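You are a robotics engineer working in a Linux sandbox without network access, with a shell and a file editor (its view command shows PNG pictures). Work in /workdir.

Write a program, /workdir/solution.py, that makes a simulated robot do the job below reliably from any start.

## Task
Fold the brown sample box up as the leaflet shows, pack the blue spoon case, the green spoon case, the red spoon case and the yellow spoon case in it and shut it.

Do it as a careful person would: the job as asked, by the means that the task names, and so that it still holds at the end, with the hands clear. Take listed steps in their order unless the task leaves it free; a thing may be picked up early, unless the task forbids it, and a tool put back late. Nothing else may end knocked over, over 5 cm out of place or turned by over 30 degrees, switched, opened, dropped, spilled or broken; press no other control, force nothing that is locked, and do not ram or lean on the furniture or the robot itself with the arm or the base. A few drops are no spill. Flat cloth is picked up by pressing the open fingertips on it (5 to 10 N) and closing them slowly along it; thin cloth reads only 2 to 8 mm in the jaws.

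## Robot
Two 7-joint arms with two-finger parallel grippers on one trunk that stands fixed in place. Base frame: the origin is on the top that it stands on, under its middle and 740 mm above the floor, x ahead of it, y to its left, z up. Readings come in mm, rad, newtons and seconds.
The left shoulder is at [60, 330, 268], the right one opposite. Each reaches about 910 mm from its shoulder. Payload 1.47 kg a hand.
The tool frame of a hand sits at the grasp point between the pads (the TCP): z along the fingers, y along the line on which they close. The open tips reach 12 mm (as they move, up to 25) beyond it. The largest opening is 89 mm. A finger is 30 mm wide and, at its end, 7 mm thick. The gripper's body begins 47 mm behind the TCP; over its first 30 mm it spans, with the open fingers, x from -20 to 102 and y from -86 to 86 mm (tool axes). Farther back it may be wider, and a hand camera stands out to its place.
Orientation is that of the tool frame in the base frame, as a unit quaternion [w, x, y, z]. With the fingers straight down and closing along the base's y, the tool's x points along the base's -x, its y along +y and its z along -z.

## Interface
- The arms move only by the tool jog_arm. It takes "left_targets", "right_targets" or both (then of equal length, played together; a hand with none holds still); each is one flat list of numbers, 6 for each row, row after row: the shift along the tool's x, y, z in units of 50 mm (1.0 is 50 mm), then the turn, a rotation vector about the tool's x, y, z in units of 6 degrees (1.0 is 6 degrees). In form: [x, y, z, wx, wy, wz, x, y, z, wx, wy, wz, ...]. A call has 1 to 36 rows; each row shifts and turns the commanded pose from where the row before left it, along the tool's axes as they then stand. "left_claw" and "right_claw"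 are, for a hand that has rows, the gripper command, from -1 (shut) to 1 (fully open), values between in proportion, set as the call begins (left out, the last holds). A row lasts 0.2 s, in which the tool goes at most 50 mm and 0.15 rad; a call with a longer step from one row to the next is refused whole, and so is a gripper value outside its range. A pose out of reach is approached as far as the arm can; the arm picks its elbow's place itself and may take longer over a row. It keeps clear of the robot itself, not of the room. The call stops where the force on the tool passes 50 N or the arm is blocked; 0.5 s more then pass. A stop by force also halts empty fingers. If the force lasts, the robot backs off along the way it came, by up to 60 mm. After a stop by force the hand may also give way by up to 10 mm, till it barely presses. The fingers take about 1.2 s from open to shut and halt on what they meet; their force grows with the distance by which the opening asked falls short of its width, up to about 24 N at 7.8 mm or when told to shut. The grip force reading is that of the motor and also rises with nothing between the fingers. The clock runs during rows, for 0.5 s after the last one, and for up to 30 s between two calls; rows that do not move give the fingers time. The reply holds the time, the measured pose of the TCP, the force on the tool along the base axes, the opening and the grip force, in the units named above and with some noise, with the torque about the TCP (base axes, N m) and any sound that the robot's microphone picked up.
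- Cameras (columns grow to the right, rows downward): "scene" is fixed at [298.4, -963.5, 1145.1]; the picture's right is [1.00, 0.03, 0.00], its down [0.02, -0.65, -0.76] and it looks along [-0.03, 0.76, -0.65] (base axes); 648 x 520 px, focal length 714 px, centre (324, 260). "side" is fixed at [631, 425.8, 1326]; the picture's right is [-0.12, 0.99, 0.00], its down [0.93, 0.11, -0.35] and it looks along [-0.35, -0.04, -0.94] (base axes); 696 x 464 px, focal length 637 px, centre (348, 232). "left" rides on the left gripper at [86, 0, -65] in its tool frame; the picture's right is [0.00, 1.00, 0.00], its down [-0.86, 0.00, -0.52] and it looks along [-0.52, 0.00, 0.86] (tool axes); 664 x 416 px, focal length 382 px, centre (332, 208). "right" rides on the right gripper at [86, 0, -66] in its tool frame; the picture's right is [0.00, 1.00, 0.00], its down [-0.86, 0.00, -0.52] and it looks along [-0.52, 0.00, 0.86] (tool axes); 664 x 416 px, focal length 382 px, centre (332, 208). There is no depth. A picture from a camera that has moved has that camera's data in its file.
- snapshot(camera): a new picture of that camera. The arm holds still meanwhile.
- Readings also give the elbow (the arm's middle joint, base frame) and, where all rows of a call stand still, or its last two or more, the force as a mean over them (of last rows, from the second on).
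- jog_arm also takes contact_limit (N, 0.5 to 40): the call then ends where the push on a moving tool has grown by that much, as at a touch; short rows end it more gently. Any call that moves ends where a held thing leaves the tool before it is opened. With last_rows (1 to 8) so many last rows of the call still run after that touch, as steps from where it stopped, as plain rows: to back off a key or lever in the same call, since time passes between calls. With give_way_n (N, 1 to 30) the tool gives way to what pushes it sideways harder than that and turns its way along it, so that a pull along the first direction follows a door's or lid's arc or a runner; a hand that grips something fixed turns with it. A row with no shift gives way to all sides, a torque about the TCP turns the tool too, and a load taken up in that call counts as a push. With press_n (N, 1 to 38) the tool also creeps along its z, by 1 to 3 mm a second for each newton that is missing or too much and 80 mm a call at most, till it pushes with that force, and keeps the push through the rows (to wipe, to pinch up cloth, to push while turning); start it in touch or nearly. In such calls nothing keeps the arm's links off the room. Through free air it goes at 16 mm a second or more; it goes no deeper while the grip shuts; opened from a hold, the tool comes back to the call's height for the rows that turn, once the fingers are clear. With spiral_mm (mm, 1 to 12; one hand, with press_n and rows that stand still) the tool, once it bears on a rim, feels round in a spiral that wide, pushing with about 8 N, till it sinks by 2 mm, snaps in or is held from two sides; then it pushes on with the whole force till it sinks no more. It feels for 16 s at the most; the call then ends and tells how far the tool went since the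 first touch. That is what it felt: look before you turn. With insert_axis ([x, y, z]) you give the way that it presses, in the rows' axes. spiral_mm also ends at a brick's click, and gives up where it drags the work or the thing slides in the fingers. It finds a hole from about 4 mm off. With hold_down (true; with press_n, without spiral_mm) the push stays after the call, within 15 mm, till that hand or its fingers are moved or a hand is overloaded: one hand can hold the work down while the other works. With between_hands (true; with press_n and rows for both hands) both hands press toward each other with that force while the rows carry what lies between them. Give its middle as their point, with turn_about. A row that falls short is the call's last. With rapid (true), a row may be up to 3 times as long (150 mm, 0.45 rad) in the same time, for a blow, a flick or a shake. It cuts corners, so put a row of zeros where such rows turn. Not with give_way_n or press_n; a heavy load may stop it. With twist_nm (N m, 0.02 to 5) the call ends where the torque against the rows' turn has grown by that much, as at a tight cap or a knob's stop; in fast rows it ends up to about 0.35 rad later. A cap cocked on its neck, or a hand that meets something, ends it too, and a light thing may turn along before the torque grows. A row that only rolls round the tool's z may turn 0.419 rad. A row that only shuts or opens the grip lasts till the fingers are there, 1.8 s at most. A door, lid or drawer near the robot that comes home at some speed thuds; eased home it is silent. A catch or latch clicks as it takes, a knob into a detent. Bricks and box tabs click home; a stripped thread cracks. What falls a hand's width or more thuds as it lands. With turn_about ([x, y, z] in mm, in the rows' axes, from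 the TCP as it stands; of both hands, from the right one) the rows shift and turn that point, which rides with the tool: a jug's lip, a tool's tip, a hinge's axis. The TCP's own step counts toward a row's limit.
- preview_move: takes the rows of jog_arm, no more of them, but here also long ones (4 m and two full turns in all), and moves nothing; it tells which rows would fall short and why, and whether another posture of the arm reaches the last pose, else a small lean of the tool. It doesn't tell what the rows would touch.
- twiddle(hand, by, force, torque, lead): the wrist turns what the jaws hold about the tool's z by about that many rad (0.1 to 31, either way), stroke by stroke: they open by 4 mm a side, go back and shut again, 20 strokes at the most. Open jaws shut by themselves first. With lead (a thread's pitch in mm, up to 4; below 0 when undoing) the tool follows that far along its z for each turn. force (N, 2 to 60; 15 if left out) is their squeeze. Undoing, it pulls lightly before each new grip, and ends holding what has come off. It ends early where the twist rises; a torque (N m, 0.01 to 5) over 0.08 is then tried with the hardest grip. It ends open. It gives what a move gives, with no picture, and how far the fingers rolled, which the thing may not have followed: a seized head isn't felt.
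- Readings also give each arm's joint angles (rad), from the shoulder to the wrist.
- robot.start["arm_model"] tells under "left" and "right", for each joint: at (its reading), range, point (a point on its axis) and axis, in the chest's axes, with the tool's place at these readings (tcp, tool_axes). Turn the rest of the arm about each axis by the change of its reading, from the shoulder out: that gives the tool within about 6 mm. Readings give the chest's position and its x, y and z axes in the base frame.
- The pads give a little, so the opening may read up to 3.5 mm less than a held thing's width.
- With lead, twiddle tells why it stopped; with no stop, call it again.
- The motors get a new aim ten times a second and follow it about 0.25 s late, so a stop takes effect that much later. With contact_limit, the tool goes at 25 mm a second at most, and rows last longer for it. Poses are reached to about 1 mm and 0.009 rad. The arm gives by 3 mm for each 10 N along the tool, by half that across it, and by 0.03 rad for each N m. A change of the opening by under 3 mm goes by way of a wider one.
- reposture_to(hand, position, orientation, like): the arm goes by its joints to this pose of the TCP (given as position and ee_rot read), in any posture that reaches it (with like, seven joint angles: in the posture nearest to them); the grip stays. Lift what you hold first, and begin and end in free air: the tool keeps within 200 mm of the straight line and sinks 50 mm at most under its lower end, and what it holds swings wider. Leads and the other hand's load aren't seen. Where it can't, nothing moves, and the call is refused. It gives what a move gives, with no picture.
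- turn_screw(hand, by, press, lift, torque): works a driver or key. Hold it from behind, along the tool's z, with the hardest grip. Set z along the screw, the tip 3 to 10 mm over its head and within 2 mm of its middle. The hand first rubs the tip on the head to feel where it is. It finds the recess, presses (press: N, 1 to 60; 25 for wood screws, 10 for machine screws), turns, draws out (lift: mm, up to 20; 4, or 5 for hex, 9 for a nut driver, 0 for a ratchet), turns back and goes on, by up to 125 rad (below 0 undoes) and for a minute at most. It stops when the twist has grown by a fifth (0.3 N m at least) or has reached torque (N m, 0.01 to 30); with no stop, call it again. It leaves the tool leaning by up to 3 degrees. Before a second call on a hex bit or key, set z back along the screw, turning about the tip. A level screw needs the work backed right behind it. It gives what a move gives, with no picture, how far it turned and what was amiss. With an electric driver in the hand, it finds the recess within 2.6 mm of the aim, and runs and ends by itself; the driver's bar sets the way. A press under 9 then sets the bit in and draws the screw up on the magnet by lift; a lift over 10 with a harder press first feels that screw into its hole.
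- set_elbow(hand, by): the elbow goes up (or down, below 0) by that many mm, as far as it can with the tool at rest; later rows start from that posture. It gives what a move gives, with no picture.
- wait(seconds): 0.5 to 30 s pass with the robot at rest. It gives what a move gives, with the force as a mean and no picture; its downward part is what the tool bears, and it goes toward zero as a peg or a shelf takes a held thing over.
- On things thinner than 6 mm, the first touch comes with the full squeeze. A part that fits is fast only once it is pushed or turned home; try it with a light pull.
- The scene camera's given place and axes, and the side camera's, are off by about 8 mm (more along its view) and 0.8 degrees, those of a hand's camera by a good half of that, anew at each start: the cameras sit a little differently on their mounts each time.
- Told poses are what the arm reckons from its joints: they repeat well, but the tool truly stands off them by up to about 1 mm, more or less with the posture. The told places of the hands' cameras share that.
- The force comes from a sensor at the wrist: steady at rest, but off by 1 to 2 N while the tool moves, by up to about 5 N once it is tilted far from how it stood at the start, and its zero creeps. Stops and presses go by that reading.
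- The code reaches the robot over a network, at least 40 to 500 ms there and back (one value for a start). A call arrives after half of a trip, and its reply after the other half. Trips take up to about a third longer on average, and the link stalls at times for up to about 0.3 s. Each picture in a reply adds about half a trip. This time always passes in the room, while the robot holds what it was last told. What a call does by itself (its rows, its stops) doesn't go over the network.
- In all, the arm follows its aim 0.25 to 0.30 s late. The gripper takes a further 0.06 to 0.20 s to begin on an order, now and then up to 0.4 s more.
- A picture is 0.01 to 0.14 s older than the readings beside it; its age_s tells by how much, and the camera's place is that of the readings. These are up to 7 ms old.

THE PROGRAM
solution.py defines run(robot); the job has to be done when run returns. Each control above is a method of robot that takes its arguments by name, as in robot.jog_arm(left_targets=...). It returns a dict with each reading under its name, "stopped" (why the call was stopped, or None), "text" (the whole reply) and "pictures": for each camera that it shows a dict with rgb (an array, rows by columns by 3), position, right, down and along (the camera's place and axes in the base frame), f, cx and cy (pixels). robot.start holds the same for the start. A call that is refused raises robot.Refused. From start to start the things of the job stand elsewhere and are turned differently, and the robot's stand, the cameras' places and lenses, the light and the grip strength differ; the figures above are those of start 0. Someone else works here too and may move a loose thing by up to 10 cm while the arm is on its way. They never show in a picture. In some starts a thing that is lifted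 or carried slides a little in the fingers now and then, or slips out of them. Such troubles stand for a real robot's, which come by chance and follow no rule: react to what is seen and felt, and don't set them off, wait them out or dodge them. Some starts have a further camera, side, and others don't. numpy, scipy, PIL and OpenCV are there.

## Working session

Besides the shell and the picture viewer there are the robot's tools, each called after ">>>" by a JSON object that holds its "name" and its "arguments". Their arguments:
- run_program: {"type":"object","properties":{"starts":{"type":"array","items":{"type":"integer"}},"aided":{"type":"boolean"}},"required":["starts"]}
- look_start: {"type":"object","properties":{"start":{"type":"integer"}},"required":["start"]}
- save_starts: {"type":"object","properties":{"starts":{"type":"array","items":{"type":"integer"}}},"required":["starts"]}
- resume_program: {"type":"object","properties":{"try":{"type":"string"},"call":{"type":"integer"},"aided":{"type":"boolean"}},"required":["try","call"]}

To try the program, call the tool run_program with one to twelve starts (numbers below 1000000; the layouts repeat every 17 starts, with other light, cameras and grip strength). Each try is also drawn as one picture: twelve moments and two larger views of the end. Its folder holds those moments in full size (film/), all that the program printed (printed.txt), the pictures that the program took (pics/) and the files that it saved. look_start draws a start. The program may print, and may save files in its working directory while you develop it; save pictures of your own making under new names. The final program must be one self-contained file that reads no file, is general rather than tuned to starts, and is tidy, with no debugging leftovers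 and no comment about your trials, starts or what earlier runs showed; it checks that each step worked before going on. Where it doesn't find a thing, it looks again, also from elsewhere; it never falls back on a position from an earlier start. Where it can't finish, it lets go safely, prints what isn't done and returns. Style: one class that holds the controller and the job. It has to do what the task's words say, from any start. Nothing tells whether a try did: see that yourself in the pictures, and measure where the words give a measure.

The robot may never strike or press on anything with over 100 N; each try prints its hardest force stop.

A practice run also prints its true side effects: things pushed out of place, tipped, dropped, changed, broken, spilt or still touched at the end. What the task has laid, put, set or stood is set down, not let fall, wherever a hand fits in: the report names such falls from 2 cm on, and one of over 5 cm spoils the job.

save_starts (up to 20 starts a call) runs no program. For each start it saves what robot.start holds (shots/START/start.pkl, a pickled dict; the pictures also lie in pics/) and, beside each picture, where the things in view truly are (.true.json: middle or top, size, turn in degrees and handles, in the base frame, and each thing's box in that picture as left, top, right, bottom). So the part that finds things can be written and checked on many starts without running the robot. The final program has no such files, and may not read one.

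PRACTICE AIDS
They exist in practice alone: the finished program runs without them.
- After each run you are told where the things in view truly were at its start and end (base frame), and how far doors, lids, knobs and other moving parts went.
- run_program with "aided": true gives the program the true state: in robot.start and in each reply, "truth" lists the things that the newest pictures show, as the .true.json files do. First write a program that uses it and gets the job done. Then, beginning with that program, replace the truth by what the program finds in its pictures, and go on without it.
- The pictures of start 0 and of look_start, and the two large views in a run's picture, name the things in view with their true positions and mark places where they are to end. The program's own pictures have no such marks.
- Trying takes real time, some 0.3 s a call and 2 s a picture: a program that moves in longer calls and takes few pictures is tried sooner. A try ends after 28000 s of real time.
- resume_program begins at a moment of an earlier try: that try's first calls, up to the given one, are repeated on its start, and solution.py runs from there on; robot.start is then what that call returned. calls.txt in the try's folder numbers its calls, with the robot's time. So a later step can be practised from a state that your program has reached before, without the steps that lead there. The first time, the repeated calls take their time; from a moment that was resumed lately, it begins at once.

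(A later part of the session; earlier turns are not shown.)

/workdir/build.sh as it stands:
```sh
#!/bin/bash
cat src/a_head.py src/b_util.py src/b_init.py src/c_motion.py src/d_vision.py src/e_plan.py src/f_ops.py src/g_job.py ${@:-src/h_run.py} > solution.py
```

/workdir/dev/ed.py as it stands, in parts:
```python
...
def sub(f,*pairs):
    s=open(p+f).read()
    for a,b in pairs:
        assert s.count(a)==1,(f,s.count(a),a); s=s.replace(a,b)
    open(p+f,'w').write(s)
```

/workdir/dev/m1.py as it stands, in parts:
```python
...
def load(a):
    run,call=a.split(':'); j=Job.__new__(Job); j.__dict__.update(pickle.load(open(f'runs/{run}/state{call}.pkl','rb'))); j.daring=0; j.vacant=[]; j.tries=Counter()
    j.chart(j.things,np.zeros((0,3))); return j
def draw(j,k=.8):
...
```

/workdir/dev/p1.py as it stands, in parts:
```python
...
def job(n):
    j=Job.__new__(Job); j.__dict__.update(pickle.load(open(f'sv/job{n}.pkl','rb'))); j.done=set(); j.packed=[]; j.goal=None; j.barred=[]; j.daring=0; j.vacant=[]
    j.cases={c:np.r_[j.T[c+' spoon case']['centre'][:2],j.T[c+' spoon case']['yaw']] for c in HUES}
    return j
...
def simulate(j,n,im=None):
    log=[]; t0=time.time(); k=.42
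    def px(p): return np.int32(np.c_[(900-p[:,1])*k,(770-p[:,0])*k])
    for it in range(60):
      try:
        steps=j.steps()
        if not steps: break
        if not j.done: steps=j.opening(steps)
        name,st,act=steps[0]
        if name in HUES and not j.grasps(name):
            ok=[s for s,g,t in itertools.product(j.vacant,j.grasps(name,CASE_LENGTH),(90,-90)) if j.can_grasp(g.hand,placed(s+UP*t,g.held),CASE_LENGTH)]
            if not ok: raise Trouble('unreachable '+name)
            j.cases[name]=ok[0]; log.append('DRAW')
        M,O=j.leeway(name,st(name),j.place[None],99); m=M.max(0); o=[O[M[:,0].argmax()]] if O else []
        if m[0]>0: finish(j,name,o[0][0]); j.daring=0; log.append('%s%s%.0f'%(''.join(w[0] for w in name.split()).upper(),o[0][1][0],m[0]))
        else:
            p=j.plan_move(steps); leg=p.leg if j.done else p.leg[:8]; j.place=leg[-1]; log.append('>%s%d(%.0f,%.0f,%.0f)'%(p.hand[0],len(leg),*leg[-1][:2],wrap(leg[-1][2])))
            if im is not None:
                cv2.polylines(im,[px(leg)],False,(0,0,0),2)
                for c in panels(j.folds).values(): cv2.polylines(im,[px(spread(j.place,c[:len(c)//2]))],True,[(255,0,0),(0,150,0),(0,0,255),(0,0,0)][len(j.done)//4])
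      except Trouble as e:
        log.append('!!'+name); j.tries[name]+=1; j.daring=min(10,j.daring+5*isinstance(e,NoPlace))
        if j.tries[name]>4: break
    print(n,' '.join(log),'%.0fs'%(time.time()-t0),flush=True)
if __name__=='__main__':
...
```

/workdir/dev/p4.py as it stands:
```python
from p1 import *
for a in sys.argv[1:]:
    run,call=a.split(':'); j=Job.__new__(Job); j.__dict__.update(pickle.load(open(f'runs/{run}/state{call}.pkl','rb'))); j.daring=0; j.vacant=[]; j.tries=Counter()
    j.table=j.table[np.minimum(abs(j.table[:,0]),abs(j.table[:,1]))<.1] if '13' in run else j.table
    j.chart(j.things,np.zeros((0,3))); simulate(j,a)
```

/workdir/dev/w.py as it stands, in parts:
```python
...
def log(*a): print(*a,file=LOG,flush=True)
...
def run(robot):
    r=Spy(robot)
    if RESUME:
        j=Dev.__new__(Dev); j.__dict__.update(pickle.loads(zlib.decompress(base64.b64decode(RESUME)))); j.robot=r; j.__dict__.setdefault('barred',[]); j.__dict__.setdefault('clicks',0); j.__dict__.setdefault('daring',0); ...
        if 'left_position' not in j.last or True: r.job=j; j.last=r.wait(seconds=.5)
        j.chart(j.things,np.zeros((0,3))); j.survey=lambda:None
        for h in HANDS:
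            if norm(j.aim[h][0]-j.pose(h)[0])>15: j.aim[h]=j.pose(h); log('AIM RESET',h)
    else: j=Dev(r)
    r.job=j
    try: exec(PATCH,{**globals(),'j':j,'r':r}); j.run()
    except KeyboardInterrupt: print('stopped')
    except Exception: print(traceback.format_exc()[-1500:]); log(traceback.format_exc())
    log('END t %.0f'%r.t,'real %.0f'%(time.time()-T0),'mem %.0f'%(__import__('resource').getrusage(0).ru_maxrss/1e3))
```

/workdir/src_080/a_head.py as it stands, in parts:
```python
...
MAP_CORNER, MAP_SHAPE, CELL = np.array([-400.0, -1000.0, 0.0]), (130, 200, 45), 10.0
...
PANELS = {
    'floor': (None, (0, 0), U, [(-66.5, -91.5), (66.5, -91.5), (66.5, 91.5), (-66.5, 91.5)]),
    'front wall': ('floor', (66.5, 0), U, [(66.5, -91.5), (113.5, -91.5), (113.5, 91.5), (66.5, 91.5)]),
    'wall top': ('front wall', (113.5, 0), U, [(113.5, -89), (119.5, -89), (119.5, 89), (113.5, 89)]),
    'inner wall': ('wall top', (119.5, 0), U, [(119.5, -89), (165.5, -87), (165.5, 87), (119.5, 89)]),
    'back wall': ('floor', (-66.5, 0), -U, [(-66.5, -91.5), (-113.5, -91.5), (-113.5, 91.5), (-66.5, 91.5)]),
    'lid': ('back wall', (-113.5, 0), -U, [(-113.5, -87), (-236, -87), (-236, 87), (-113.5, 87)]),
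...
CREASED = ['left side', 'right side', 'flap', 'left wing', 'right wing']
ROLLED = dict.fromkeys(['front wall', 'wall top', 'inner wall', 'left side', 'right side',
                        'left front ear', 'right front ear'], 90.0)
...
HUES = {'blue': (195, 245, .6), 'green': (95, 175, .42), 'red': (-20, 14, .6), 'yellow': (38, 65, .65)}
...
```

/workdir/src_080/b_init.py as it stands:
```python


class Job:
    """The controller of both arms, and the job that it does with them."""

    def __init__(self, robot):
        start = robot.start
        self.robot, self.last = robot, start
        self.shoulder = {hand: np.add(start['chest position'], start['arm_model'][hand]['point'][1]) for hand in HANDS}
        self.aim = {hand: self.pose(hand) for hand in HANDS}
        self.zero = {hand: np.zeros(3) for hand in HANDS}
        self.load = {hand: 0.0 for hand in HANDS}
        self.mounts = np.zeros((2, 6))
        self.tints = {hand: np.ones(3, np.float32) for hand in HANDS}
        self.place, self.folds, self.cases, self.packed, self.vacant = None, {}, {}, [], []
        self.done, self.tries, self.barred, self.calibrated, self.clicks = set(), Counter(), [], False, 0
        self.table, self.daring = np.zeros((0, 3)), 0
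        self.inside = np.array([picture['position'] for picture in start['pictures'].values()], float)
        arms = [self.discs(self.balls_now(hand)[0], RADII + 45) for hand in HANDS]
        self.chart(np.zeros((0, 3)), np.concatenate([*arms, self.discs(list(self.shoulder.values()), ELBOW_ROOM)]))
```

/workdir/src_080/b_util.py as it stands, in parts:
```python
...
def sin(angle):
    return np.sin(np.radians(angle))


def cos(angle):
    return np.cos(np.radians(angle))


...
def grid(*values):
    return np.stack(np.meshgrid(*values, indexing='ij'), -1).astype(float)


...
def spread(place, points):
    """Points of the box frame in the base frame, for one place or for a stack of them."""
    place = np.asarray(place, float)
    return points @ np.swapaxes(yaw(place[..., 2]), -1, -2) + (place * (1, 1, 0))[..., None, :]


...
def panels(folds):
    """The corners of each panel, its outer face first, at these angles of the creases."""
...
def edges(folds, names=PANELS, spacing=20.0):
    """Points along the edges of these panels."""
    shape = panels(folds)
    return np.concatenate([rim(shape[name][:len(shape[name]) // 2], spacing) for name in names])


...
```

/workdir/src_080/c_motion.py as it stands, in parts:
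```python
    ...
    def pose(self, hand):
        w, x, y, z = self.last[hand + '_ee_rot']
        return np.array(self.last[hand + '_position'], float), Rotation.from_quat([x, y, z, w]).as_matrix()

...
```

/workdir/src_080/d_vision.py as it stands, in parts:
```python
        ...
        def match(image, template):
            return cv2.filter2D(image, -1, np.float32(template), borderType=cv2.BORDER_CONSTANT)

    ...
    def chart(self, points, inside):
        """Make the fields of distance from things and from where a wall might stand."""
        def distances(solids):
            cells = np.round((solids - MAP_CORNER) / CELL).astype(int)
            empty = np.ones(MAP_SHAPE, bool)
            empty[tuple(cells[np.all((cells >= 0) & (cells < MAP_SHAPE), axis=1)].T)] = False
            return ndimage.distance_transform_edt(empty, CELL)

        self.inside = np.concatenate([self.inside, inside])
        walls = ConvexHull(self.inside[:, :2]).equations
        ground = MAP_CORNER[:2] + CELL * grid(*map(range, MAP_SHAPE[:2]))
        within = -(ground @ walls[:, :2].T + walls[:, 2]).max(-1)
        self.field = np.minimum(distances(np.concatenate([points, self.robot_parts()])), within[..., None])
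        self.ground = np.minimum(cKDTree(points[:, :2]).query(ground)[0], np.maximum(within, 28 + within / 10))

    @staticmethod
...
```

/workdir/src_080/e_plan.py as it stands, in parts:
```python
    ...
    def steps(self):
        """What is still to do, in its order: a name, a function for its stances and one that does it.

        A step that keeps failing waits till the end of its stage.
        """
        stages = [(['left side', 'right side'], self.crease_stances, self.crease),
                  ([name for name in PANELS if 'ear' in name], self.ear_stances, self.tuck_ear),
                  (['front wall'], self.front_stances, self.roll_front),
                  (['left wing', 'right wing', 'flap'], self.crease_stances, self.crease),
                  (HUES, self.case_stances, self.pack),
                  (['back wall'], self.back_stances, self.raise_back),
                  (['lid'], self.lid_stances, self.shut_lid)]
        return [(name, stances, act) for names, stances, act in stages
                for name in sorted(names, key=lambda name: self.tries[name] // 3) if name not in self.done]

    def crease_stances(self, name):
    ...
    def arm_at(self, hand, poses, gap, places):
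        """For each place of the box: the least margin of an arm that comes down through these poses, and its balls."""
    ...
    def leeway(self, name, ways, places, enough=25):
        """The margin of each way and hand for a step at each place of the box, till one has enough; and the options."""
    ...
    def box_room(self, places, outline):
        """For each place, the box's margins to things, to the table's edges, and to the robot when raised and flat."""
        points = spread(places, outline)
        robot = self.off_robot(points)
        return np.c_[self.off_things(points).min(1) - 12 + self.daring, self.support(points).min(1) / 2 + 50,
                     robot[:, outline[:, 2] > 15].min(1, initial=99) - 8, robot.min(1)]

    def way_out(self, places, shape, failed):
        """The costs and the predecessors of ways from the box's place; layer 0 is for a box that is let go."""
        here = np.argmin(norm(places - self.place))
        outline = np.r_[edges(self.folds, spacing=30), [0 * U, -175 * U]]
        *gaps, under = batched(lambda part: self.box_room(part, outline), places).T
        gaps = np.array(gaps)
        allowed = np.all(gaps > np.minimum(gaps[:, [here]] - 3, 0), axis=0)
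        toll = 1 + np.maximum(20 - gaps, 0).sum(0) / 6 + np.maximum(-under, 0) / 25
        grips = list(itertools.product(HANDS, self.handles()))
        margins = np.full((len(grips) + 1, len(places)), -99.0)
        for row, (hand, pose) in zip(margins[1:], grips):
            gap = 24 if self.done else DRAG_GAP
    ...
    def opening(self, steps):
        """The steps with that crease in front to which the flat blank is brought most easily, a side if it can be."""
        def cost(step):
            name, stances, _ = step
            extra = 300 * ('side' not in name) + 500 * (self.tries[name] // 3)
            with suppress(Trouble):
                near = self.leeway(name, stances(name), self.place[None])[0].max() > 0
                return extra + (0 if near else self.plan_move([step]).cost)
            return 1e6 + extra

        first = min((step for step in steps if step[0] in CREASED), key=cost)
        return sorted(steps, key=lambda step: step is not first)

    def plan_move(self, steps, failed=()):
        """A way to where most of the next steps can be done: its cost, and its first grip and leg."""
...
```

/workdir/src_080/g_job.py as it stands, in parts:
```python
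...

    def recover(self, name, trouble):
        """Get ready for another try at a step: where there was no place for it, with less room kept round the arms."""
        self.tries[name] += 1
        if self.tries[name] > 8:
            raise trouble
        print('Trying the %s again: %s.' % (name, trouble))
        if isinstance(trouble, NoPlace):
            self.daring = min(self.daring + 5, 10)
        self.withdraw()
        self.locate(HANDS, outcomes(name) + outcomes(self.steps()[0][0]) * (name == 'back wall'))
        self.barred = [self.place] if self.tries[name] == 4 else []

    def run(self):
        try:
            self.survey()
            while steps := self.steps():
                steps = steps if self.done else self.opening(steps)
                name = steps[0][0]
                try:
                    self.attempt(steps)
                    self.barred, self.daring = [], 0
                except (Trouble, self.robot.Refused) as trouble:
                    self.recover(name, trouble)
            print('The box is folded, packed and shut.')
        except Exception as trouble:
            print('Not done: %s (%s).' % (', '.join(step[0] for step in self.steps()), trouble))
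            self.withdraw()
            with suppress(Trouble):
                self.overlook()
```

View /workdir/v/m.png

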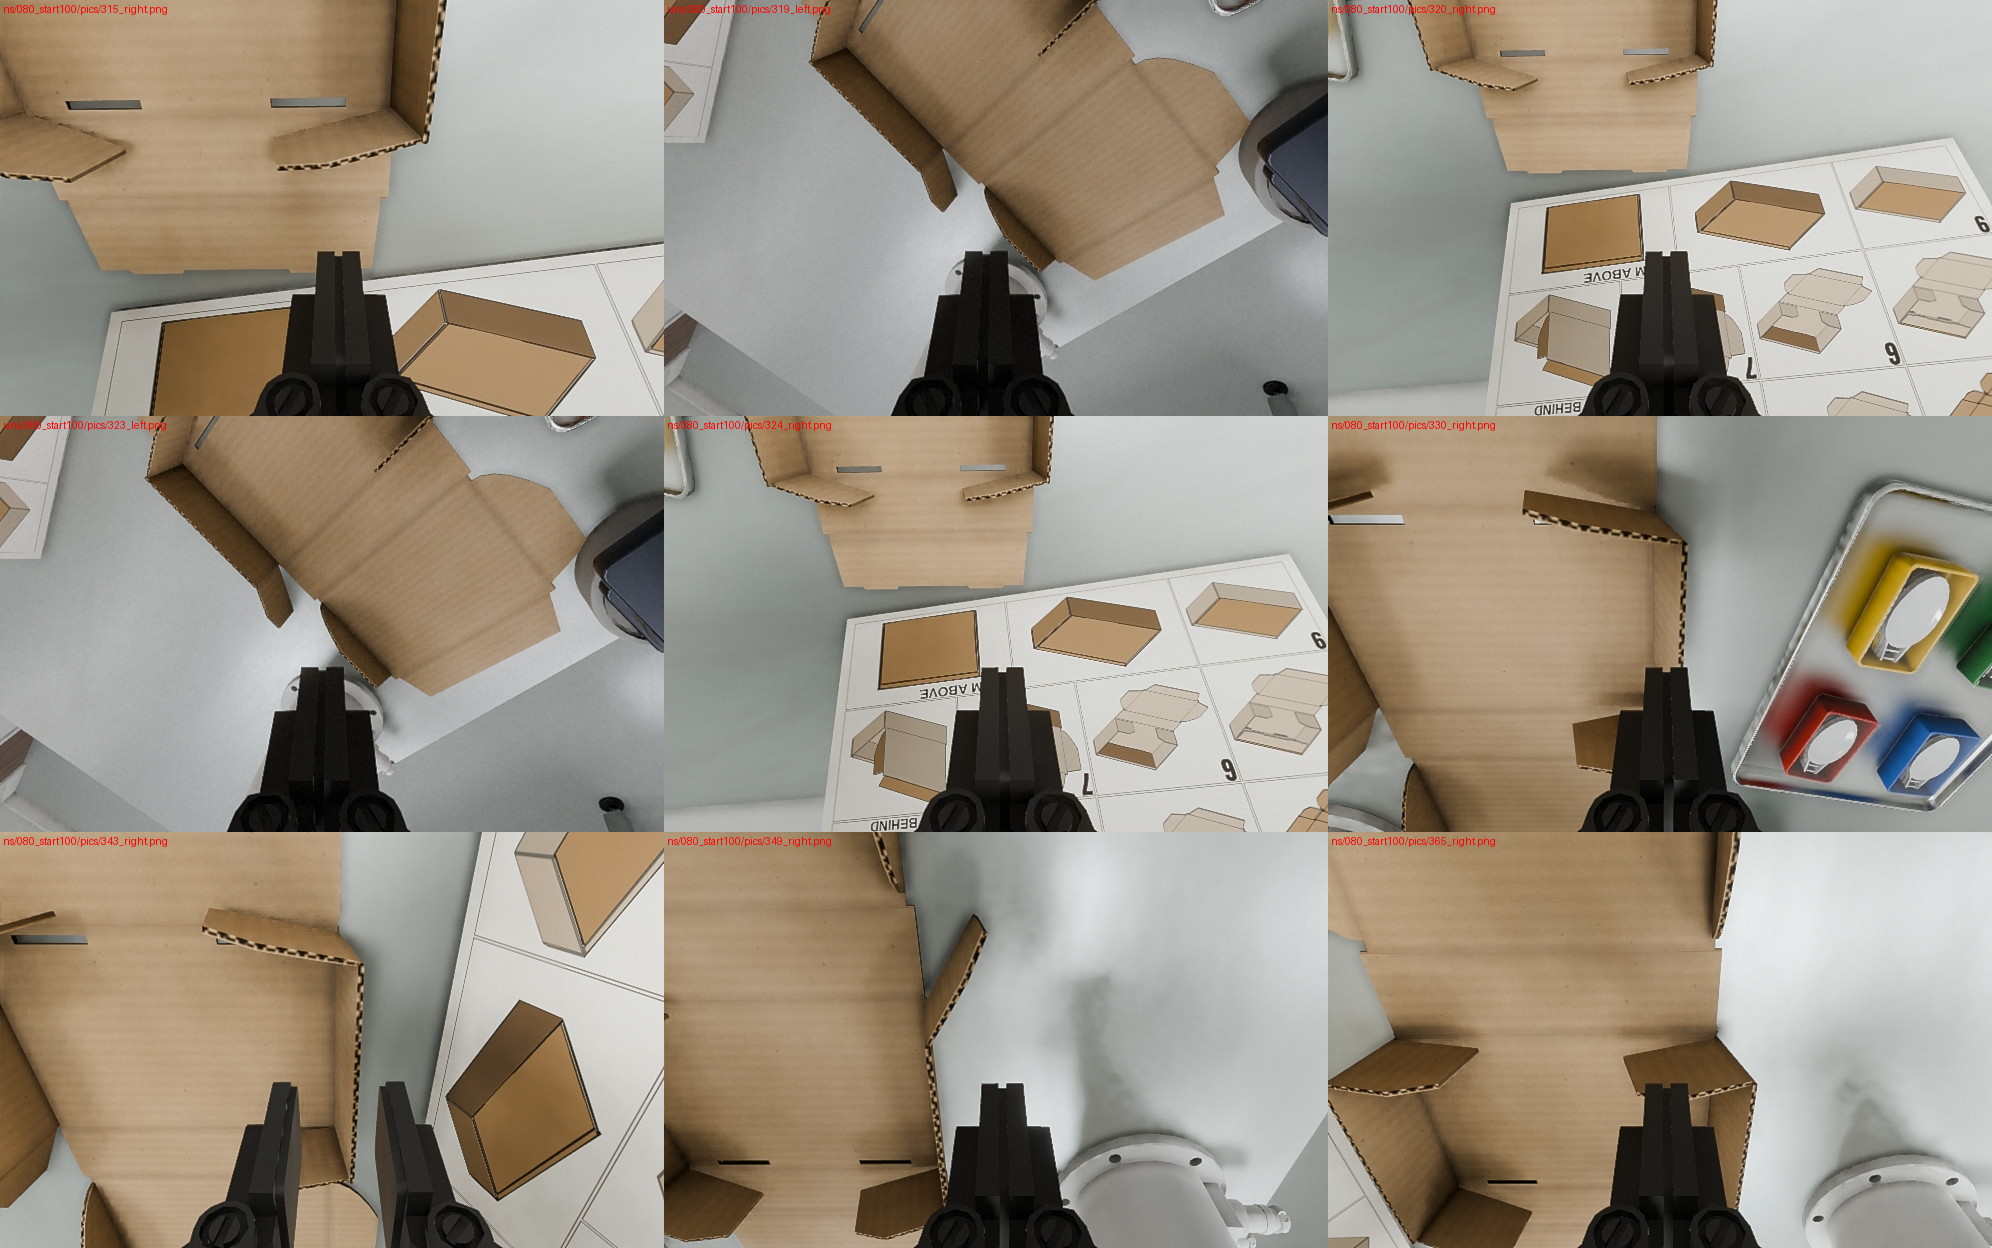

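```bash
cd /workdir; cat > dev/m2.py <<'E'
from m1 import *
j=load(sys.argv[1]); j.daring=int(sys.argv[2]); k=.8
p=j.plan_move(j.steps()); print(p.leg.round(0)); im=draw(j)
out=np.r_[edges(j.folds,spacing=30),[0*U,-175*U]]; print(j.box_room(p.leg,out).round(0))
def px(p): return np.int32(np.c_[(750-p[:,1])*k,(680-p[:,0])*k])
for pl in p.leg[::2]:
    for c in panels(j.folds).values(): cv2.polylines(im,[px(spread(pl,c[:len(c)//2]))],True,(255,128,0))
cv2.imwrite('v/m.png',im[...,::-1])
E
python dev/m2.py 080_start100:283 10
```

```text
[[270. 121.  -6.]
 [245. 140.   4.]
 [220. 152.  14.]
 [201. 171.  24.]
 [195. 196.  34.]
 [201. 221.  44.]
 [220. 246.  54.]
 [245. 265.  64.]
 [270. 271.  74.]
 [289. 265.  84.]
 [295. 246.  94.]]
[[  8.  72.  26.  -2.]
 [ 18.  60.  27. -14.]
 [ 15.  45.  12. -34.]
 [  8.  38.  14. -48.]
 [  3.  41.  15. -37.]
 [  1.  54.   8. -25.]
 [  1.  78.  10.   5.]
 [ 10. 107.  26.  29.]
 [ 21. 135.  49.  57.]
 [ 26. 152.  65.  73.]
 [  3. 164.  64.  72.]]
```

View /workdir/v/m.png

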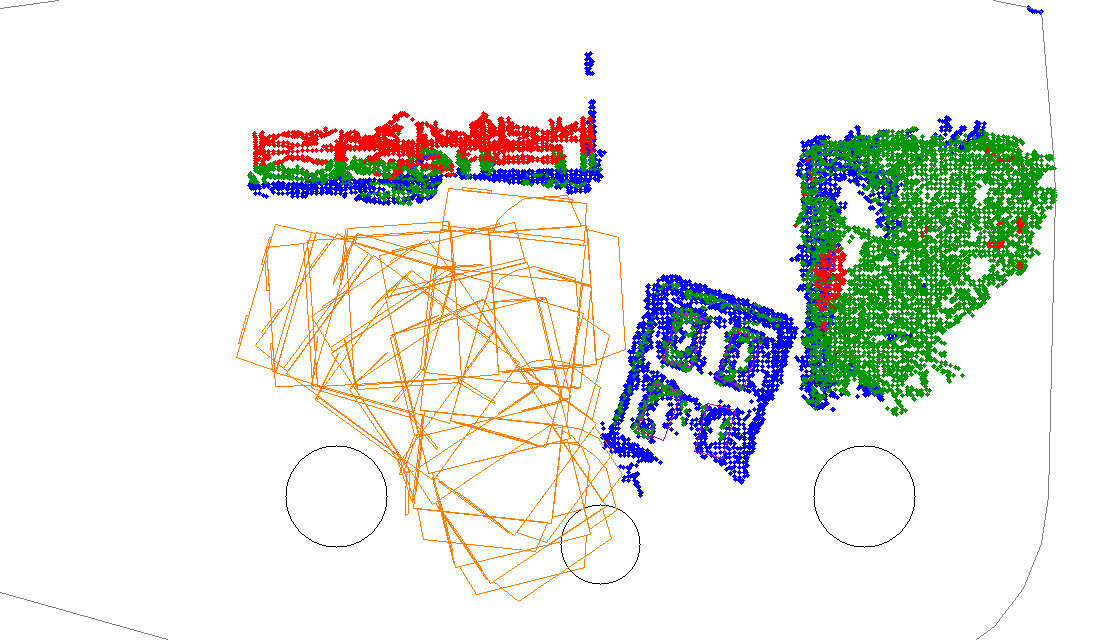

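```bash
cd /workdir; cat > dev/m3.py <<'E'
from m1 import *
np.set_printoptions(precision=0,suppress=True,linewidth=200)
j=load('080_start100:168'); p=j.plan_move(j.steps()); print(p.hand,p.pose[0])
out=np.r_[edges(j.folds,spacing=30),[0*U,-175*U]]; a=j.box_room(p.leg,out)
k=load('080_start100:275'); out=np.r_[edges(k.folds,spacing=30),[0*U,-175*U]]; b=k.box_room(p.leg,out)
print(np.c_[p.leg,a,b,j.arm_at(p.hand,[p.pose],24,p.leg)[0]])
def reach(j):
    x,y,angle=j.place
    places=grid(np.arange(x%25-50,600,25),np.arange(y%25-675,675,25),angle+np.arange(0,360,10)); shape=places.shape[:3]; places=places.reshape(-1,3)
    costs,before,grips=j.way_out(places,shape,[]); ok=np.isfinite(costs); print('reachable',ok.sum(),places[ok].min(0),places[ok].max(0))
    for name,st,_ in j.steps():
        if name in HUES or name in('lid','back wall'): continue
        m=j.leeway(name,st(name),places[ok])[0].max(0); print('  ',name,(m>0).sum(),m.max())
reach(k); k.daring=5; reach(k)
j=load('080_start83:95'); reach(j); j.daring=10; reach(j)
E
time python dev/m3.py
```

```text
right [-32. -94.  42.]
[[222. 225. 124.  -5. 100.  91. -53.  -5. 104.  35. -53.  49.]
 [203. 250. 121.  19.  91.  91. -57.  19.  97.   2. -57.  36.]
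 [197. 275. 114.  22.  91.  91. -54.  22. 101. -31. -50.  41.]
 [191. 300. 104.  30.  92.  91. -58.  30. 108. -49. -41.  33.]
 [178. 319.  94.  32.  93.  75. -42.  32. 105. -51. -43.  21.]
 [172. 325.  84.  42.  89.  48. -43.  42.  92. -56. -48.  17.]
 [172. 319.  74.  29.  82.  35. -44.  29.  86. -57. -49.  17.]
 [172. 300.  64.  18.  71.  34. -40.  18.  71. -53. -45.  20.]
 [166. 275.  54.  19.  50.  39. -43.  19.  50. -51. -43.  24.]
 [160. 250.  44.  21.  33.  43. -52.  21.  33. -43. -36.  33.]
 [172. 225.  34.  23.  29.  38. -52.  23.  29. -20. -30.  55.]
 [197. 200.  24.  21.  35.  29. -27.  21.  35. -16. -22.  83.]
 [216. 175.  14.  22.  43.  29. -18.  25.  43. -12. -18.  75.]
 [228. 150.   4.  14.  51.  33. -25.  23.  51.   8. -25.  55.]
 [247. 131.  -4.   5.  61.  29. -18.   5.  61.  29. -18.  43.]
 [272. 125.  -6.  -4.  73.  22.   1.  -4.  73.  22.   1.  45.]]
reachable 31 [145.  96.  -6.] [270. 196. 344.]
   right back ear 0 -99.0
   front wall 4 16.293934952792767
   left wing 0 -99.0
   flap 0 -99.0
reachable 32 [145.  96.  -6.] [270. 196. 344.]
   right back ear 0 -99.0
   front wall 5 18.95387290969986
   left wing 0 -99.0
   flap 0 -99.0
reachable 2277 [ -4. 147. 174.] [596. 672. 524.]
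   left side 0 -1.714878393153242
   right side 0 -8.261056719930934
   left front ear 72 40.0
   left back ear 75 40.0
   right front ear 38 40.0
   right back ear 44 40.0
   front wall 11 13.529177687616652
   right wing 226 40.0
   flap 67 29.19461852097079
reachable 3072 [ -4. 122. 174.] [596. 672. 524.]
   left side 11 22.70180732362931
   right side 6 17.52804601484695
   left front ear 156 40.0
   left back ear 179 40.0
   right front ear 110 40.0
   right back ear 129 40.0
   front wall 54 29.985960917640625
   right wing 348 40.0
   flap 171 40.0
real	0m51.741s
user	0m51.614s
sys	0m0.189s
```

```bash
cd /workdir; cat > /tmp/e.py <<'E'
exec(open('dev/ed.py').read())
sub('a_head.py',("ROLLED = dict.fromkeys(","""# The folds that may come before their turn if the box is hemmed in, and what has to be done before each.
NEEDS = {**dict.fromkeys(CREASED, ()), **{name: [PANELS[name][0]] for name in PANELS if 'ear' in name},
         'front wall': ['left front ear', 'right front ear']}
ROLLED = dict.fromkeys("""))
sub('b_init.py',("self.table, self.daring = np.zeros((0, 3)), 0","self.table, self.daring, self.waiting = np.zeros((0, 3)), 0, set()"))
sub('e_plan.py',("""        A step that keeps failing waits till the end of its stage.
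""","""        A step that keeps failing waits till the end of its stage; one that has no place lets another fold go first.
"""),
("""        return [(name, stances, act) for names, stances, act in stages
                for name in sorted(names, key=lambda name: self.tries[name] // 3) if name not in self.done]
""","""        steps = [(name, stances, act) for names, stances, act in stages
                 for name in sorted(names, key=lambda name: self.tries[name] // 3) if name not in self.done]
        ready = steps[:1] + [step for step in steps if step[0] in NEEDS and self.done.issuperset(NEEDS[step[0]])]
        first = [step for step in ready if step[0] not in self.waiting][:1]
        return sorted(steps, key=lambda step: step not in first)
"""),
("min(1) - 12 + self.daring, self","min(1) - 12 + self.daring / 2, self"),
("edges(self.folds, spacing=30), [0 * U","edges(self.folds, spacing=30 - self.daring), [0 * U"),
("first = min((step for step in steps if step[0] in CREASED), key=cost)","first = min((step for step in steps if step[0] in set(CREASED) - self.waiting), key=cost)"))
sub('d_vision.py',("""        self.ground = np.minimum(cKDTree(points[:, :2]).query(ground)[0], np.maximum(within, 28 + within / 10))
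""","""        off = cKDTree(points[:, :2]).query(ground)[0]
        depth = ndimage.distance_transform_edt(ndimage.binary_fill_holes(off < 12), CELL)
        self.ground = np.minimum(np.where(depth > CELL, 22 - depth, off), np.maximum(within, 28 + within / 10))
        self.ground = np.minimum(self.ground, off)
"""))
sub('g_job.py',('''        """Get ready for another try at a step: where there was no place for it, with less room kept round the arms."""
        self.tries[name] += 1
''','''        """Get ready for another try at a step."""
        self.tries[name] += 1
'''),
("""        if isinstance(trouble, NoPlace):
            self.daring = min(self.daring + 5, 10)
""",""),
("""    def recover(self, name, trouble):
""",'''    def make_do(self, name):
        """Where a step has no place, keep less room round the arms, then put it off; tells if anything was left."""
        self.daring = (self.daring + 5) % 15
        if not self.daring:
            self.waiting.add(name)
        if self.steps()[0][0] in self.waiting:
            self.waiting = set()
            return False
        return True

    def recover(self, name, trouble):
'''),
("""                    self.barred, self.daring = [], 0
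                except (Trouble, self.robot.Refused) as trouble:
                    self.recover(name, trouble)
""","""                    self.barred, self.daring, self.waiting = [], 0, set()
                except (Trouble, self.robot.Refused) as trouble:
                    if not (isinstance(trouble, NoPlace) and self.make_do(name)):
                        self.recover(name, trouble)
"""))
E
python /tmp/e.py; ./build.sh
python - <<'E'
s=open('/workdir/dev/p1.py').read()
s=s.replace("j.daring=0; j.vacant=[]\n","j.daring=0; j.vacant=[]; j.waiting=set()\n").replace("j.daring=0; log.append","j.daring=0; j.waiting=set(); log.append")
s=s.replace("""log.append('!!'+name); j.tries[name]+=1; j.daring=min(10,j.daring+5*isinstance(e,NoPlace))
        if j.tries[name]>4: break""","""log.append('!!'+name)
        if not(isinstance(e,NoPlace) and j.make_do(name)): j.tries[name]+=1; log.append('FAIL')
        if j.tries[name]>0: break""").replace("range(60)","range(90)")
s=s.replace("j.place=leg[-1]; log","g=j.box_room(leg,edges(j.folds,spacing=8))[:,0].min()+12-j.daring/2; log.append('g%.0f'%g); j.place=leg[-1]+np.random.default_rng(it+len(n.__repr__())).normal(0,1,3)*(2,2,.7); log")
open('/workdir/dev/p1.py','w').write(s)
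for f in ('p4','m1'):
    s=open(f'/workdir/dev/{f}.py').read().replace("j.vacant=[];","j.vacant=[]; j.waiting=set();"); open(f'/workdir/dev/{f}.py','w').write(s)
s=open('/workdir/dev/w.py').read().replace("j.__dict__.setdefault('vacant',[]);","j.__dict__.setdefault('vacant',[]); j.__dict__.setdefault('waiting',set());"); open('/workdir/dev/w.py','w').write(s)
E
for r in 080_start80 080_start97 080_start77 080_start76 080_start70 079_start66 079_start63 079_start59 079_start60 079_start53; do echo -n "$r:$(ls runs/$r/state* | sed 's/.*state//;s/.pkl//' | sort -n | head -1) "; done
(timeout 560 python dev/p4.py 080_start83:61 080_start83:95 079_start66:71 > /tmp/a.txt 2>&1 &  timeout 560 python dev/p4.py 080_start100:71 080_start100:275 079_start63:73 > /tmp/b.txt 2>&1; wait); cat /tmp/a.txt /tmp/b.txt
```

```text
080_start80:70 080_start97:61 080_start77:70 080_start76:67 080_start70:70 079_start66:71 079_start63:73 079_start59:73 079_start60:69 079_start53:65 080_start83:61 LWl8 !!left side !!left side g11 >l21(245,147,-16) LSr17 RSl3 LFEr2 LBEr18 RFEl17 g26 >r10(219,374,35) g17 >r3(245,424,34) g18 >l20(291,293,-75) RBEl27 FWr13 g35 >l20(294,420,86) g36 >l6(297,296,95) RWl26 Fr34 Bl36 Gr38 Rl28 g14 >l21(296,97,-95) Yl40 BWl20 g28 >r2(323,121,-86) Ll26 51s
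080_start83:95 !!left side !!left side g9 >r8(246,247,114) LSl7 g8 >r15(270,145,-15) RSl10 LFEr19 LBEr23 RFEr13 g9 >r14(245,422,36) g18 >l23(295,272,-75) RBEl28 FWr9 g22 >l24(317,291,86) RWl11 Fr33 Br22 Gr40 Rl19 Yr11 BWr10 g23 >l3(291,316,96) Lr24 39s
079_start66:71 LWl5 g10 >r7(222,221,124) LSl14 g15 >r17(249,172,-36) RSl10 LFEr15 g24 >r3(249,149,-16) LBEr18 RFEl17 g25 >r10(221,371,33) g24 >r2(222,396,23) g28 >r2(218,365,34) g26 >r3(245,417,44) g13 >l12(318,242,94) RBEr9 FWl8 RWl10 Fr11 Br40 Gr40 Rr31 Yr27 g16 >l6(317,367,94) BWr7 Lr10 35s
080_start100:71 RWr6 g9 >r7(219,222,124) LSl14 g6 >r16(268,119,-5) RSl4 LFEr18 LBEr5 RFEr22 !!right back ear !!right back ear !!right back ear g9 >r3(218,147,-4) FWr14 g30 >r7(290,97,-55) RBEl28 g25 >l15(293,324,85) LWl13 Fr28 Bl22 Gl33 g37 >l20(295,450,-45) Rl40 Yl40 g20 >l15(322,124,-86) BWl15 Ll18 48s
080_start100:275 !!right back ear !!right back ear !!right back ear g10 >r3(220,146,-6) FWr15 g19 >l20(145,124,-178) RBEr9 LWl22 g18 >l12(321,125,-88) Fl34 Bl40 Gl40 Rr40 Yl40 BWl11 Ll25 29s
079_start63:73 LWl10 g6 >l19(37,119,80) LSr13 g13 >r16(239,169,-40) RSl14 LFEr13 g18 >r3(239,146,-20) LBEr5 RFEl12 g12 >l37(311,469,-91) RBEl25 g19 >l24(311,294,99) FWl11 RWl6 Fr14 Br33 Gr40 Rl18 g15 >l21(289,70,-100) Yr24 BWl3 g15 >r7(289,218,-88) Ll24 36s
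```

```bash
cd /workdir; cat > /tmp/e.py <<'E'
exec(open('dev/ed.py').read())
sub('d_vision.py',("""        self.ground = np.minimum(np.where(depth > CELL, 22 - depth, off), np.maximum(within, 28 + within / 10))
        self.ground = np.minimum(self.ground, off)
""","""        self.ground = np.min([off, np.where(depth > CELL, 22 - depth, off), np.maximum(within, 28 + within / 10)], 0)
"""),('"""Make the fields of distance from things and from where a wall might stand."""','"""Make the fields of distance from things and from where a wall might stand: in space, and on the table."""'))
E
python /tmp/e.py; ./build.sh
(timeout 570 python dev/p4.py 080_start80:70 080_start97:61 080_start77:70 080_start76:67 080_start70:70 079_start59:73 079_start60:69 079_start53:65 > /tmp/a.txt 2>&1 &  cd dev; timeout 570 python p1.py 0 1 2 3 4 5 6 7 8 9 10 11 > /tmp/b.txt 2>&1; wait); cat /tmp/a.txt /tmp/b.txt; grep -n "CASE\|TROUBLE\|== STEP" runs/080_start72/log.txt | sed -n '/STEP blue/,$p' | cut -c1-150
```

```text
080_start80:70 LWl11 g6 >r17(86,144,80) !!left side LSr4 g6 >r11(263,144,-10) RSl7 LFEr10 LBEr23 RFEr27 g6 >l13(312,272,101) RBEr11 FWl27 RWl4 Fr4 Br40 Gr40 Rl19 Yr15 g14 >l20(313,122,-89) BWl10 Ll25 29s
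080_start97:61 LWl7 g6 >r17(62,145,91) LSr25 g3 >l12(264,146,-10) RSl10 LFEr12 LBEr24 RFEr25 g3 >l13(313,273,101) RBEr10 FWl27 g5 >l3(291,323,100) RWl14 Fr27 Bl31 Gl25 Rr5 g21 >l18(294,400,-40) Yl40 g17 >l13(319,124,-89) BWl14 Ll19 39s
080_start77:70 g70 >l3(34,-118,-179) Fl17 g32 >l21(383,283,172) LSl40 RSr29 LFEl15 LBEl40 RFEr32 g12 >l19(307,156,62) RBEr11 FWl20 LWr6 RWl0 Br40 Gr33 Rr40 Yr40 g10 >r7(285,56,91) BWr7 Lr12 23s
080_start76:67 Fr1 g34 >l22(390,288,174) LSl34 RSr27 LFEl24 LBEl32 RFEr31 g34 >l5(342,264,-146) RBEl25 FWr28 g13 >l12(318,339,114) LWl34 RWr18 Br28 Gr32 g7 >l20(190,-17,115) Rr40 Yr33 BWr24 g30 >r36(264,184,-155) Ll27 26s
Traceback (most recent call last):
  File "/workdir/dev/p4.py", line 5, in <module>
    j.chart(j.things,np.zeros((0,3))); simulate(j,a)
                                       ~~~~~~~~^^^^^
  File "/workdir/dev/p1.py", line 26, in simulate
    M,O=j.leeway(name,st(name),j.place[None],99); m=M.max(0); o=[O[M[:,0].argmax()]] if O else []
                                                                 ~^^^^^^^^^^^^^^^^^
IndexError: list index out of range
0 g20 >r3(295,81,12) LSr19 g54 >r9(320,58,93) RSl10 LFEl14 LBEl14 RFEl14 RBEr14 FWl6 g20 >r6(324,178,63) LWr16 RWl8 Fr16 Bl16 Gl16 Rl16 g22 >r6(322,51,92) Yl14 BWr14 Lr14 20s
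1 g6 >r8(299,109,10) LSr26 g35 >r9(325,60,90) RSl8 LFEl13 LBEr13 RFEl13 RBEr13 FWl13 g65 >r6(329,180,60) LWr10 RWl14 Fr15 Bl15 Gl15 Rl15 Yl7 g67 >r8(302,4,100) BWr32 g128 >r2(326,1,100) Lr17 24s
2 LWl11 g29 >l13(201,-171,125) g33 >r8(302,-272,55) LSr31 RSl15 LFEr19 LBEr25 RFEl37 g25 >r19(281,123,55) RBEr11 FWl16 g32 >r11(279,-127,134) RWr19 Fr26 Br37 Gr37 Rr17 Yr15 BWr16 g30 >r4(304,-200,144) Lr36 23s
3 g32 >r4(240,-66,28) RSl28 g46 >r4(265,-89,58) LSl6 LFEl40 LBEr23 RFEl40 RBEl21 g27 >r15(319,-145,-82) FWr20 LWr20 g26 >l4(268,-219,-73) RWr21 Fl20 Bl34 Gl40 g95 >l2(293,-192,-83) Rl29 DRAW Yl40 g80 >r7(320,-341,-93) BWl14 g81 >r2(294,-339,-102) Ll40 28s
4 g14 >r5(228,-23,19) RSl21 g76 >r5(254,3,-21) LSr21 LFEr32 LBEr19 RFEl13 RBEl20 g50 >r6(158,-102,-40) FWl21 g51 >r6(256,-226,-72) LWr9 RWr9 Fl34 Bl34 Gr34 DRAW g127 >r5(281,-124,-91) Rr7 Yl7 BWl7 Ll7 18s
5 RSl6 g28 >r5(265,-88,58) LSr11 LFEl37 LBEr22 RFEl40 RBEl13 g52 >r15(316,-214,-83) FWr26 LWr25 g91 >l2(287,-217,-74) RWr22 Fl37 Bl40 Gl40 g93 >r2(312,-189,-73) Rl27 DRAW Yr27 g81 >r18(311,12,98) BWr28 Lr23 21s
6 g34 >r4(289,-26,-7) LSr13 RSl20 LFEr40 g30 >r8(315,-150,-77) LBEl23 RFEr29 RBEl23 FWr17 LWl5 g55 >r2(313,-152,-67) RWl26 Fl27 Br29 Gl29 Rl29 Yl29 g53 >r17(313,51,94) BWr17 Lr18 23s
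7 g10 >r3(205,-41,7) RSl24 g38 >r5(305,-14,-3) LSr29 LFEr29 LBEr26 RFEl29 RBEl29 g44 >r14(309,-219,-82) FWr24 LWr22 g81 >r2(283,-219,-74) RWr23 Fl40 Br40 Gr40 Rl40 Yl32 g104 >r6(308,-342,-103) BWl20 Ll31 21s
8 g30 >r2(39,-137,-176) Fl19 g9 >l23(390,289,174) LSl22 RSr22 LFEl24 LBEl34 RFEr23 g28 >l5(344,259,-145) RBEl26 FWr27 g12 >l10(293,335,123) LWl24 RWr18 Br32 Gr21 g15 >l21(193,-13,114) Rr40 Yr35 BWr27 g22 >l10(220,-238,134) Lr17 22s
9 g56 >l3(57,-118,-179) Fl31 g29 >r19(333,284,31) LSr10 RSl17 LFEl0 LBEr40 RFEl4 g12 >r7(287,129,62) RBEr12 FWl9 g20 >r24(210,179,-150) LWl20 RWr8 Br13 Gr24 Rr40 g35 >r9(185,-19,-119) Yr40 BWl24 g25 >r27(259,-46,91) !!lid Lr3 27s
10 g39 >r2(264,-22,22) RSl33 g50 >r6(240,-73,71) LSl14 LFEr40 LBEr34 RFEl8 RBEl8 g42 >r18(313,-224,-88) FWr15 LWr24 g49 >r19(311,100,92) RWl3 Fr23 Br23 Gl23 Rr23 Yl23 BWr23 g56 >r5(315,-6,93) Lr19 20s
11 LSr4 g21 >r10(297,-16,94) RSr29 LFEl37 LBEr37 RFEl36 RBEr25 FWl26 g97 >r17(326,-196,-65) LWr14 RWl12 Fl14 Bl14 Gr14 Rl14 Yl14 g147 >r3(324,-148,-86) BWl15 Ll15 17s
626:== STEP blue call 491 try 0 t 836 real 1414 mem 327
631:  CASE blue [252.  332.7  90. ] 0.61 true ([251.0, 322.0, 14.0], 89.0, 0)
647:  CASE blue None 0.36 true ([202.0, -251.0, 13.0], 4.0, 0)
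648:== STEP green call 508 try 0 t 871 real 1459 mem 327
654:  CASE green [258.5 430.1  84. ] 0.61 true ([257.0, 419.0, 14.0], 84.0, 0)
669:  CASE green None 0.32 true ([199.0, -199.0, 13.0], 4.0, 0)
670:== STEP red call 525 try 0 t 906 real 1502 mem 327
671:!! TROUBLE red the red case cannot be reached
678:== STEP red call 529 try 1 t 912 real 1510 mem 327
679:!! TROUBLE red the red case cannot be reached
686:== STEP red call 533 try 2 t 914 real 1515 mem 327
687:!! TROUBLE red the red case cannot be reached
694:== STEP yellow call 537 try 0 t 917 real 1519 mem 327
720:  CASE yellow [184.2 427.4  87. ] 0.78 true ([183.0, 424.0, 14.0], 88.0, 0)
737:  CASE yellow [ 290.3 -116.7    6. ] 0.53 true ([293.0, -118.0, 13.0], -175.0, 0)
738:== STEP red call 571 try 3 t 985 real 1613 mem 327
743:  CASE red [180.1 326.6  84. ] 0.66 true ([177.0, 326.0, 14.0], 82.0, 0)
757:  CASE red [180.8 429.7  87. ] 0.69 true ([180.0, 426.0, 14.0], 85.0, 0)
772:  CASE red [285.8 -62.3   6. ] 0.62 true ([288.0, -63.0, 13.0], -175.0, 0)
773:== STEP back wall call 600 try 0 t 1045 real 1697 mem 327
834:== STEP lid call 649 try 0 t 1148 real 1896 mem 327
```

```bash
cd /workdir; sed -n 626,646p runs/080_start72/log.txt | cut -c1-150; sed -n '/def spot_cases/,/def depth/p;' src/d_vision.py | head -70; sed -n '/def sight_case/,/def spot_cases/p;' src/d_vision.py; python - <<'E'
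import re,glob,numpy as np
E=[]
for f in glob.glob('/workdir/runs/0[78]*_start*/log.txt'):
    if not('079' in f or '080' in f): continue
    L=open(f).read().split('\n')
    for i,l in enumerate(L):
        m=re.match(r'  CASE (\w+) \[(.*?)\] ([\d.]+) true \(\[(.*?)\], (.*?),',l)
        if m and 'take' in L[i-1]:
            e=np.array(m[2].split(),float); t=np.array(m[4].split(','),float); a=np.radians(float(m[5])); d=e[:2]-t[:2]
            E.append((d@[np.cos(a),np.sin(a)],d@[-np.sin(a),np.cos(a)],float(m[3]),f.split('/')[-2],m[1],L[i-1].split()[0]))
A=np.array([e[:3] for e in E]); print(len(A),np.percentile(abs(A[:,:2]),[50,90,97,100],axis=0))
for e in E:
    if abs(e[0])>5 or abs(e[1])>3.5: print('%.1f %.1f %.2f %s %s %s'%e)
E
```

```text
== STEP blue call 491 try 0 t 836 real 1414 mem 327
492 840s rep carry/take/travel L [175.   43.1 125.3] F[-0.3 -0.4 -0.1] g0.0 
493 843s rep carry/take/travel L [587.6 -51.1 124.7] F[ 0.1 -0.2  0. ] g0.0 
494 846s jog carry/take/grip L [587.6 -51.3 124.6] F[-0.3 -0.1  0. ] g52.1 
495 snap left carry/take/snap
  CASE blue [252.  332.7  90. ] 0.61 true ([251.0, 322.0, 14.0], 89.0, 0)
496 848s jog pack/carry/take L [569.  -50.9  63. ] F[-0.4 -0.1 -0.1] g52.1 
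497 850s jog carry/take/touch_down L [555.3 -49.3  36.4] F[-0.4 -0.4 -0.2] g52.1 
498 852s jog carry/take/grip L [555.4 -49.4  36.5] F[-0.5 -0.1  0. ] g36.0 
499 854s jog pack/carry/rise L [554.8 -49.  124.9] F[-0.3 -0.1 -0.1] g36.0 
500 856s rep pack/carry/travel L [424.5 -48.2 124.7] F[-0.1  0.1 -0.1] g36.0 
501 859s rep pack/carry/travel L [-28.1  33.8 125.4] F[-0.4 -0.4 -0.1] g36.0 
502 snap left confirm/look/snap
  FIT 1.00 [ 255.  -219.9   93.8] RS=90 RFE=90 RBE=90 LS=90 LFE=90 LBE=90 WT=90 FW=90 IW=90 LW=90 RW=96 FL=73
  TRU ERR [-1.3 -5.9 -1.2] tilt 0 FW=89 LFE=90 WT=87 IW=92 LS=89 RFE=90 LBE=83 RS=89 RBE=92 LW=92 FL=75 RW=92
503 861s jog pack/carry/set_down L [-21.5  33.7 124.9] F[-0.5  0.  -0.2] g36.0 
504 866s jog carry/set_down/touch_down L [-22.7  34.6  35.7] F[-0.6 -0.4  1.4] g36.0 
505 868s jog pack/carry/set_down L [-27.7  34.9  36.4] F[-0.5  0.  -0.3] g36.0 
506 870s jog carry/set_down/grip L [-27.7  34.9  36.5] F[-0.3 -0.3 -0.2] g43.9 
507 871s jog pack/carry/rise L [-28.   34.9 125. ] F[-0.3 -0.1  0. ] g43.9 
508 snap left pack/snap
    def spot_cases(self, shots, colours):
        """Note where these cases are and give those that were seen; in its known place a case may look pale."""
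        seen = set()
        for colour in colours:
            for strength in (1.0, .35)[:1 + (colour in self.cases)]:
                score, place = max((self.sight_case(shot, colour, strength) for shot in shots), key=lambda s: s[0])
                known = score > .15 and colour in self.cases and abs(wrap(place - self.cases[colour], 180)).max() < 7
                if known or score * strength > .42:
                    self.cases[colour] = place
                    seen.add(colour)
                    break
        return seen

    # ------------------------------------------------------------------ mapping the room

    def depth(self, first, second):
    def sight_case(self, shot, colour, strength=1.0):
        """How well a picture shows a case, a dark outline round its colour and a pale spoon, and where."""
        def slopes(image):
            return np.dstack([cv2.Sobel(np.float32(image), cv2.CV_32F, *order) / 8 for order in ((1, 0), (0, 1))])

        def match(image, template):
            return cv2.filter2D(image, -1, np.float32(template), borderType=cv2.BORDER_CONSTANT)

        hue, saturation, value = np.moveaxis(cv2.cvtColor(self.balanced(shot) / 255, cv2.COLOR_RGB2HSV), -1, 0)
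        low, high, vivid = HUES[colour]
        tinge = np.clip(1.5 * saturation / (vivid * strength) - .5, 0, 1)
        tinge *= ((hue - low) % 360 < high - low) & (value > .09)
        labels, _ = ndimage.label(cv2.dilate(np.uint8(cv2.blur(tinge, (3, 3)) > .6), np.ones((9, 9))))
        eye, best, steps = self.camera(shot)[0], (0.0, None), np.arange(-80.0, 81)
        for label in np.argsort(-np.bincount(labels.ravel())[1:])[:4] + 1:
            points = self.cast(eye, self.rays(shot, np.argwhere(labels == label)[:, ::-1]), 13.0)
            middle, extent = (points.min(0) + points.max(0)) / 2, np.ptp(points, axis=0).max()
            if not 25 < extent < 170 or norm(middle - eye) > 1.7 * eye[2] or self.support(middle) < 0:
                continue
            plane = middle + grid(steps, steps, [0])[:, :, 0]
            seen = np.nan_to_num(self.sample(shot, tinge, plane))
            edge = np.nan_to_num(slopes(-np.log(self.sample(shot, value * (1 - saturation) + .06, plane))))
            edge /= norm(edge)[..., None] + .04
            for angle in range(0, 180, 3):
                corners = spread((*middle[:2], angle), CASE_CORNERS)
                whole, spoon = (self.raster([self.cast(eye, points - eye, 13)[:, :2]], middle[:2] - 55, (111, 111), 1)
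                                for points in (corners, middle + (corners - middle) * (.3, .2, 0) + 6 * UP))
                outline = slopes(cv2.GaussianBlur(np.float32(whole), (0, 0), .8))
                score = sum(match(edge[..., k], outline[..., k]) for k in (0, 1)) / norm(outline).sum()
                score *= np.clip(5 * match(seen, whole / whole.sum() - .5 * spoon / spoon.sum()), 0, 1)
                if score.max() > best[0]:
                    best = score.max(), np.r_[plane[np.unravel_index(score.argmax(), score.shape)][:2], angle]
        return best

    def spot_cases(self, shots, colours):
112 [[ 1.01896893  0.89851177]
 [ 5.17332595  2.28020758]
 [ 8.16763168  2.91806368]
 [11.19598573  4.47236983]]
6.6 0.7 0.62 079_start68 red 489
10.7 -0.8 0.61 080_start72 blue 495
11.2 -0.3 0.61 080_start72 green 513
-1.7 -4.5 0.76 079_start66 blue 601
7.2 0.4 0.62 079_start55 blue 495
8.6 0.9 0.66 079_start55 green 511
5.3 -0.4 0.34 080_start73 blue 455
-6.8 -0.1 0.61 080_start73 green 471
5.8 -0.4 0.42 080_start73 yellow 516
8.9 -2.0 0.34 079_start52 yellow 528
5.7 2.5 0.26 080_start69 red 506
6.2 -0.3 0.62 079_start51 red 493
7.4 -0.4 0.67 079_start54 green 488
```

```bash
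cd /workdir; python - <<'E'
import re,glob,numpy as np
E=[]
for f in glob.glob('/workdir/runs/0[78]*_start*/log.txt'):
    if not('079' in f or '080' in f or '072' in f): continue
    L=open(f).read().split('\n')
    for i,l in enumerate(L):
        m=re.match(r'  FIT [\d.]+ \[(.*?)\]',l)
        if m: P=np.array(m[1].split(),float); m=re.match(r'  TRU ERR \[(.*?)\]',L[i+1]); err=np.array(m[1].split(),float) if m else None
        m=re.match(r'  CASE (\w+) (.*?) ([\d.]+) true \(\[(.*?)\], (.*?), (.*?)\)',l)
        if m and 'pack/snap' in L[i-1] and err is not None:
            t=np.array(m[4].split(','),float); a=np.radians(P[2]-err[2]); d=t[:2]-P[:2]
            E.append((d@[np.cos(a),np.sin(a)]+err[0],d@[-np.sin(a),np.cos(a)]+err[1],t[2],(float(m[5])-P[2]+err[2])%180-90,f.split('/')[-2],m[1]))
A=np.array([e[:4] for e in E]); print(len(A),np.percentile(abs(A[:,1]),[0,3,10,50,90,97,100]))
print(np.percentile(A[A[:,0]<0,0],[0,3,50,97,100]),np.percentile(A[A[:,0]>0,0],[0,3,50,97,100]),np.percentile(A[:,3],[0,3,50,97,100]))
for e in E:
    if abs(abs(e[1])-42)>7 or e[2]>14: print('%.1f %.1f %.0f %.0f %s %s'%e)
E
```

```text
135 [35.05378137 37.85333971 39.85175099 41.84840849 45.17719149 49.08479772
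 53.0727218 ]
[-30.45428428 -29.82151018 -27.67160811 -25.51206894 -25.29603556] [20.63018174 22.10023675 25.1384703  27.94335664 28.57655436] [-1. -1.  0.  1.  2.]
27.7 49.1 13 0 072_start34 red
-27.7 49.6 13 -1 080_start72 blue
26.3 50.2 13 0 079_start55 green
26.1 50.7 13 1 072_start43 green
25.1 -53.1 13 -1 079_start54 green
```

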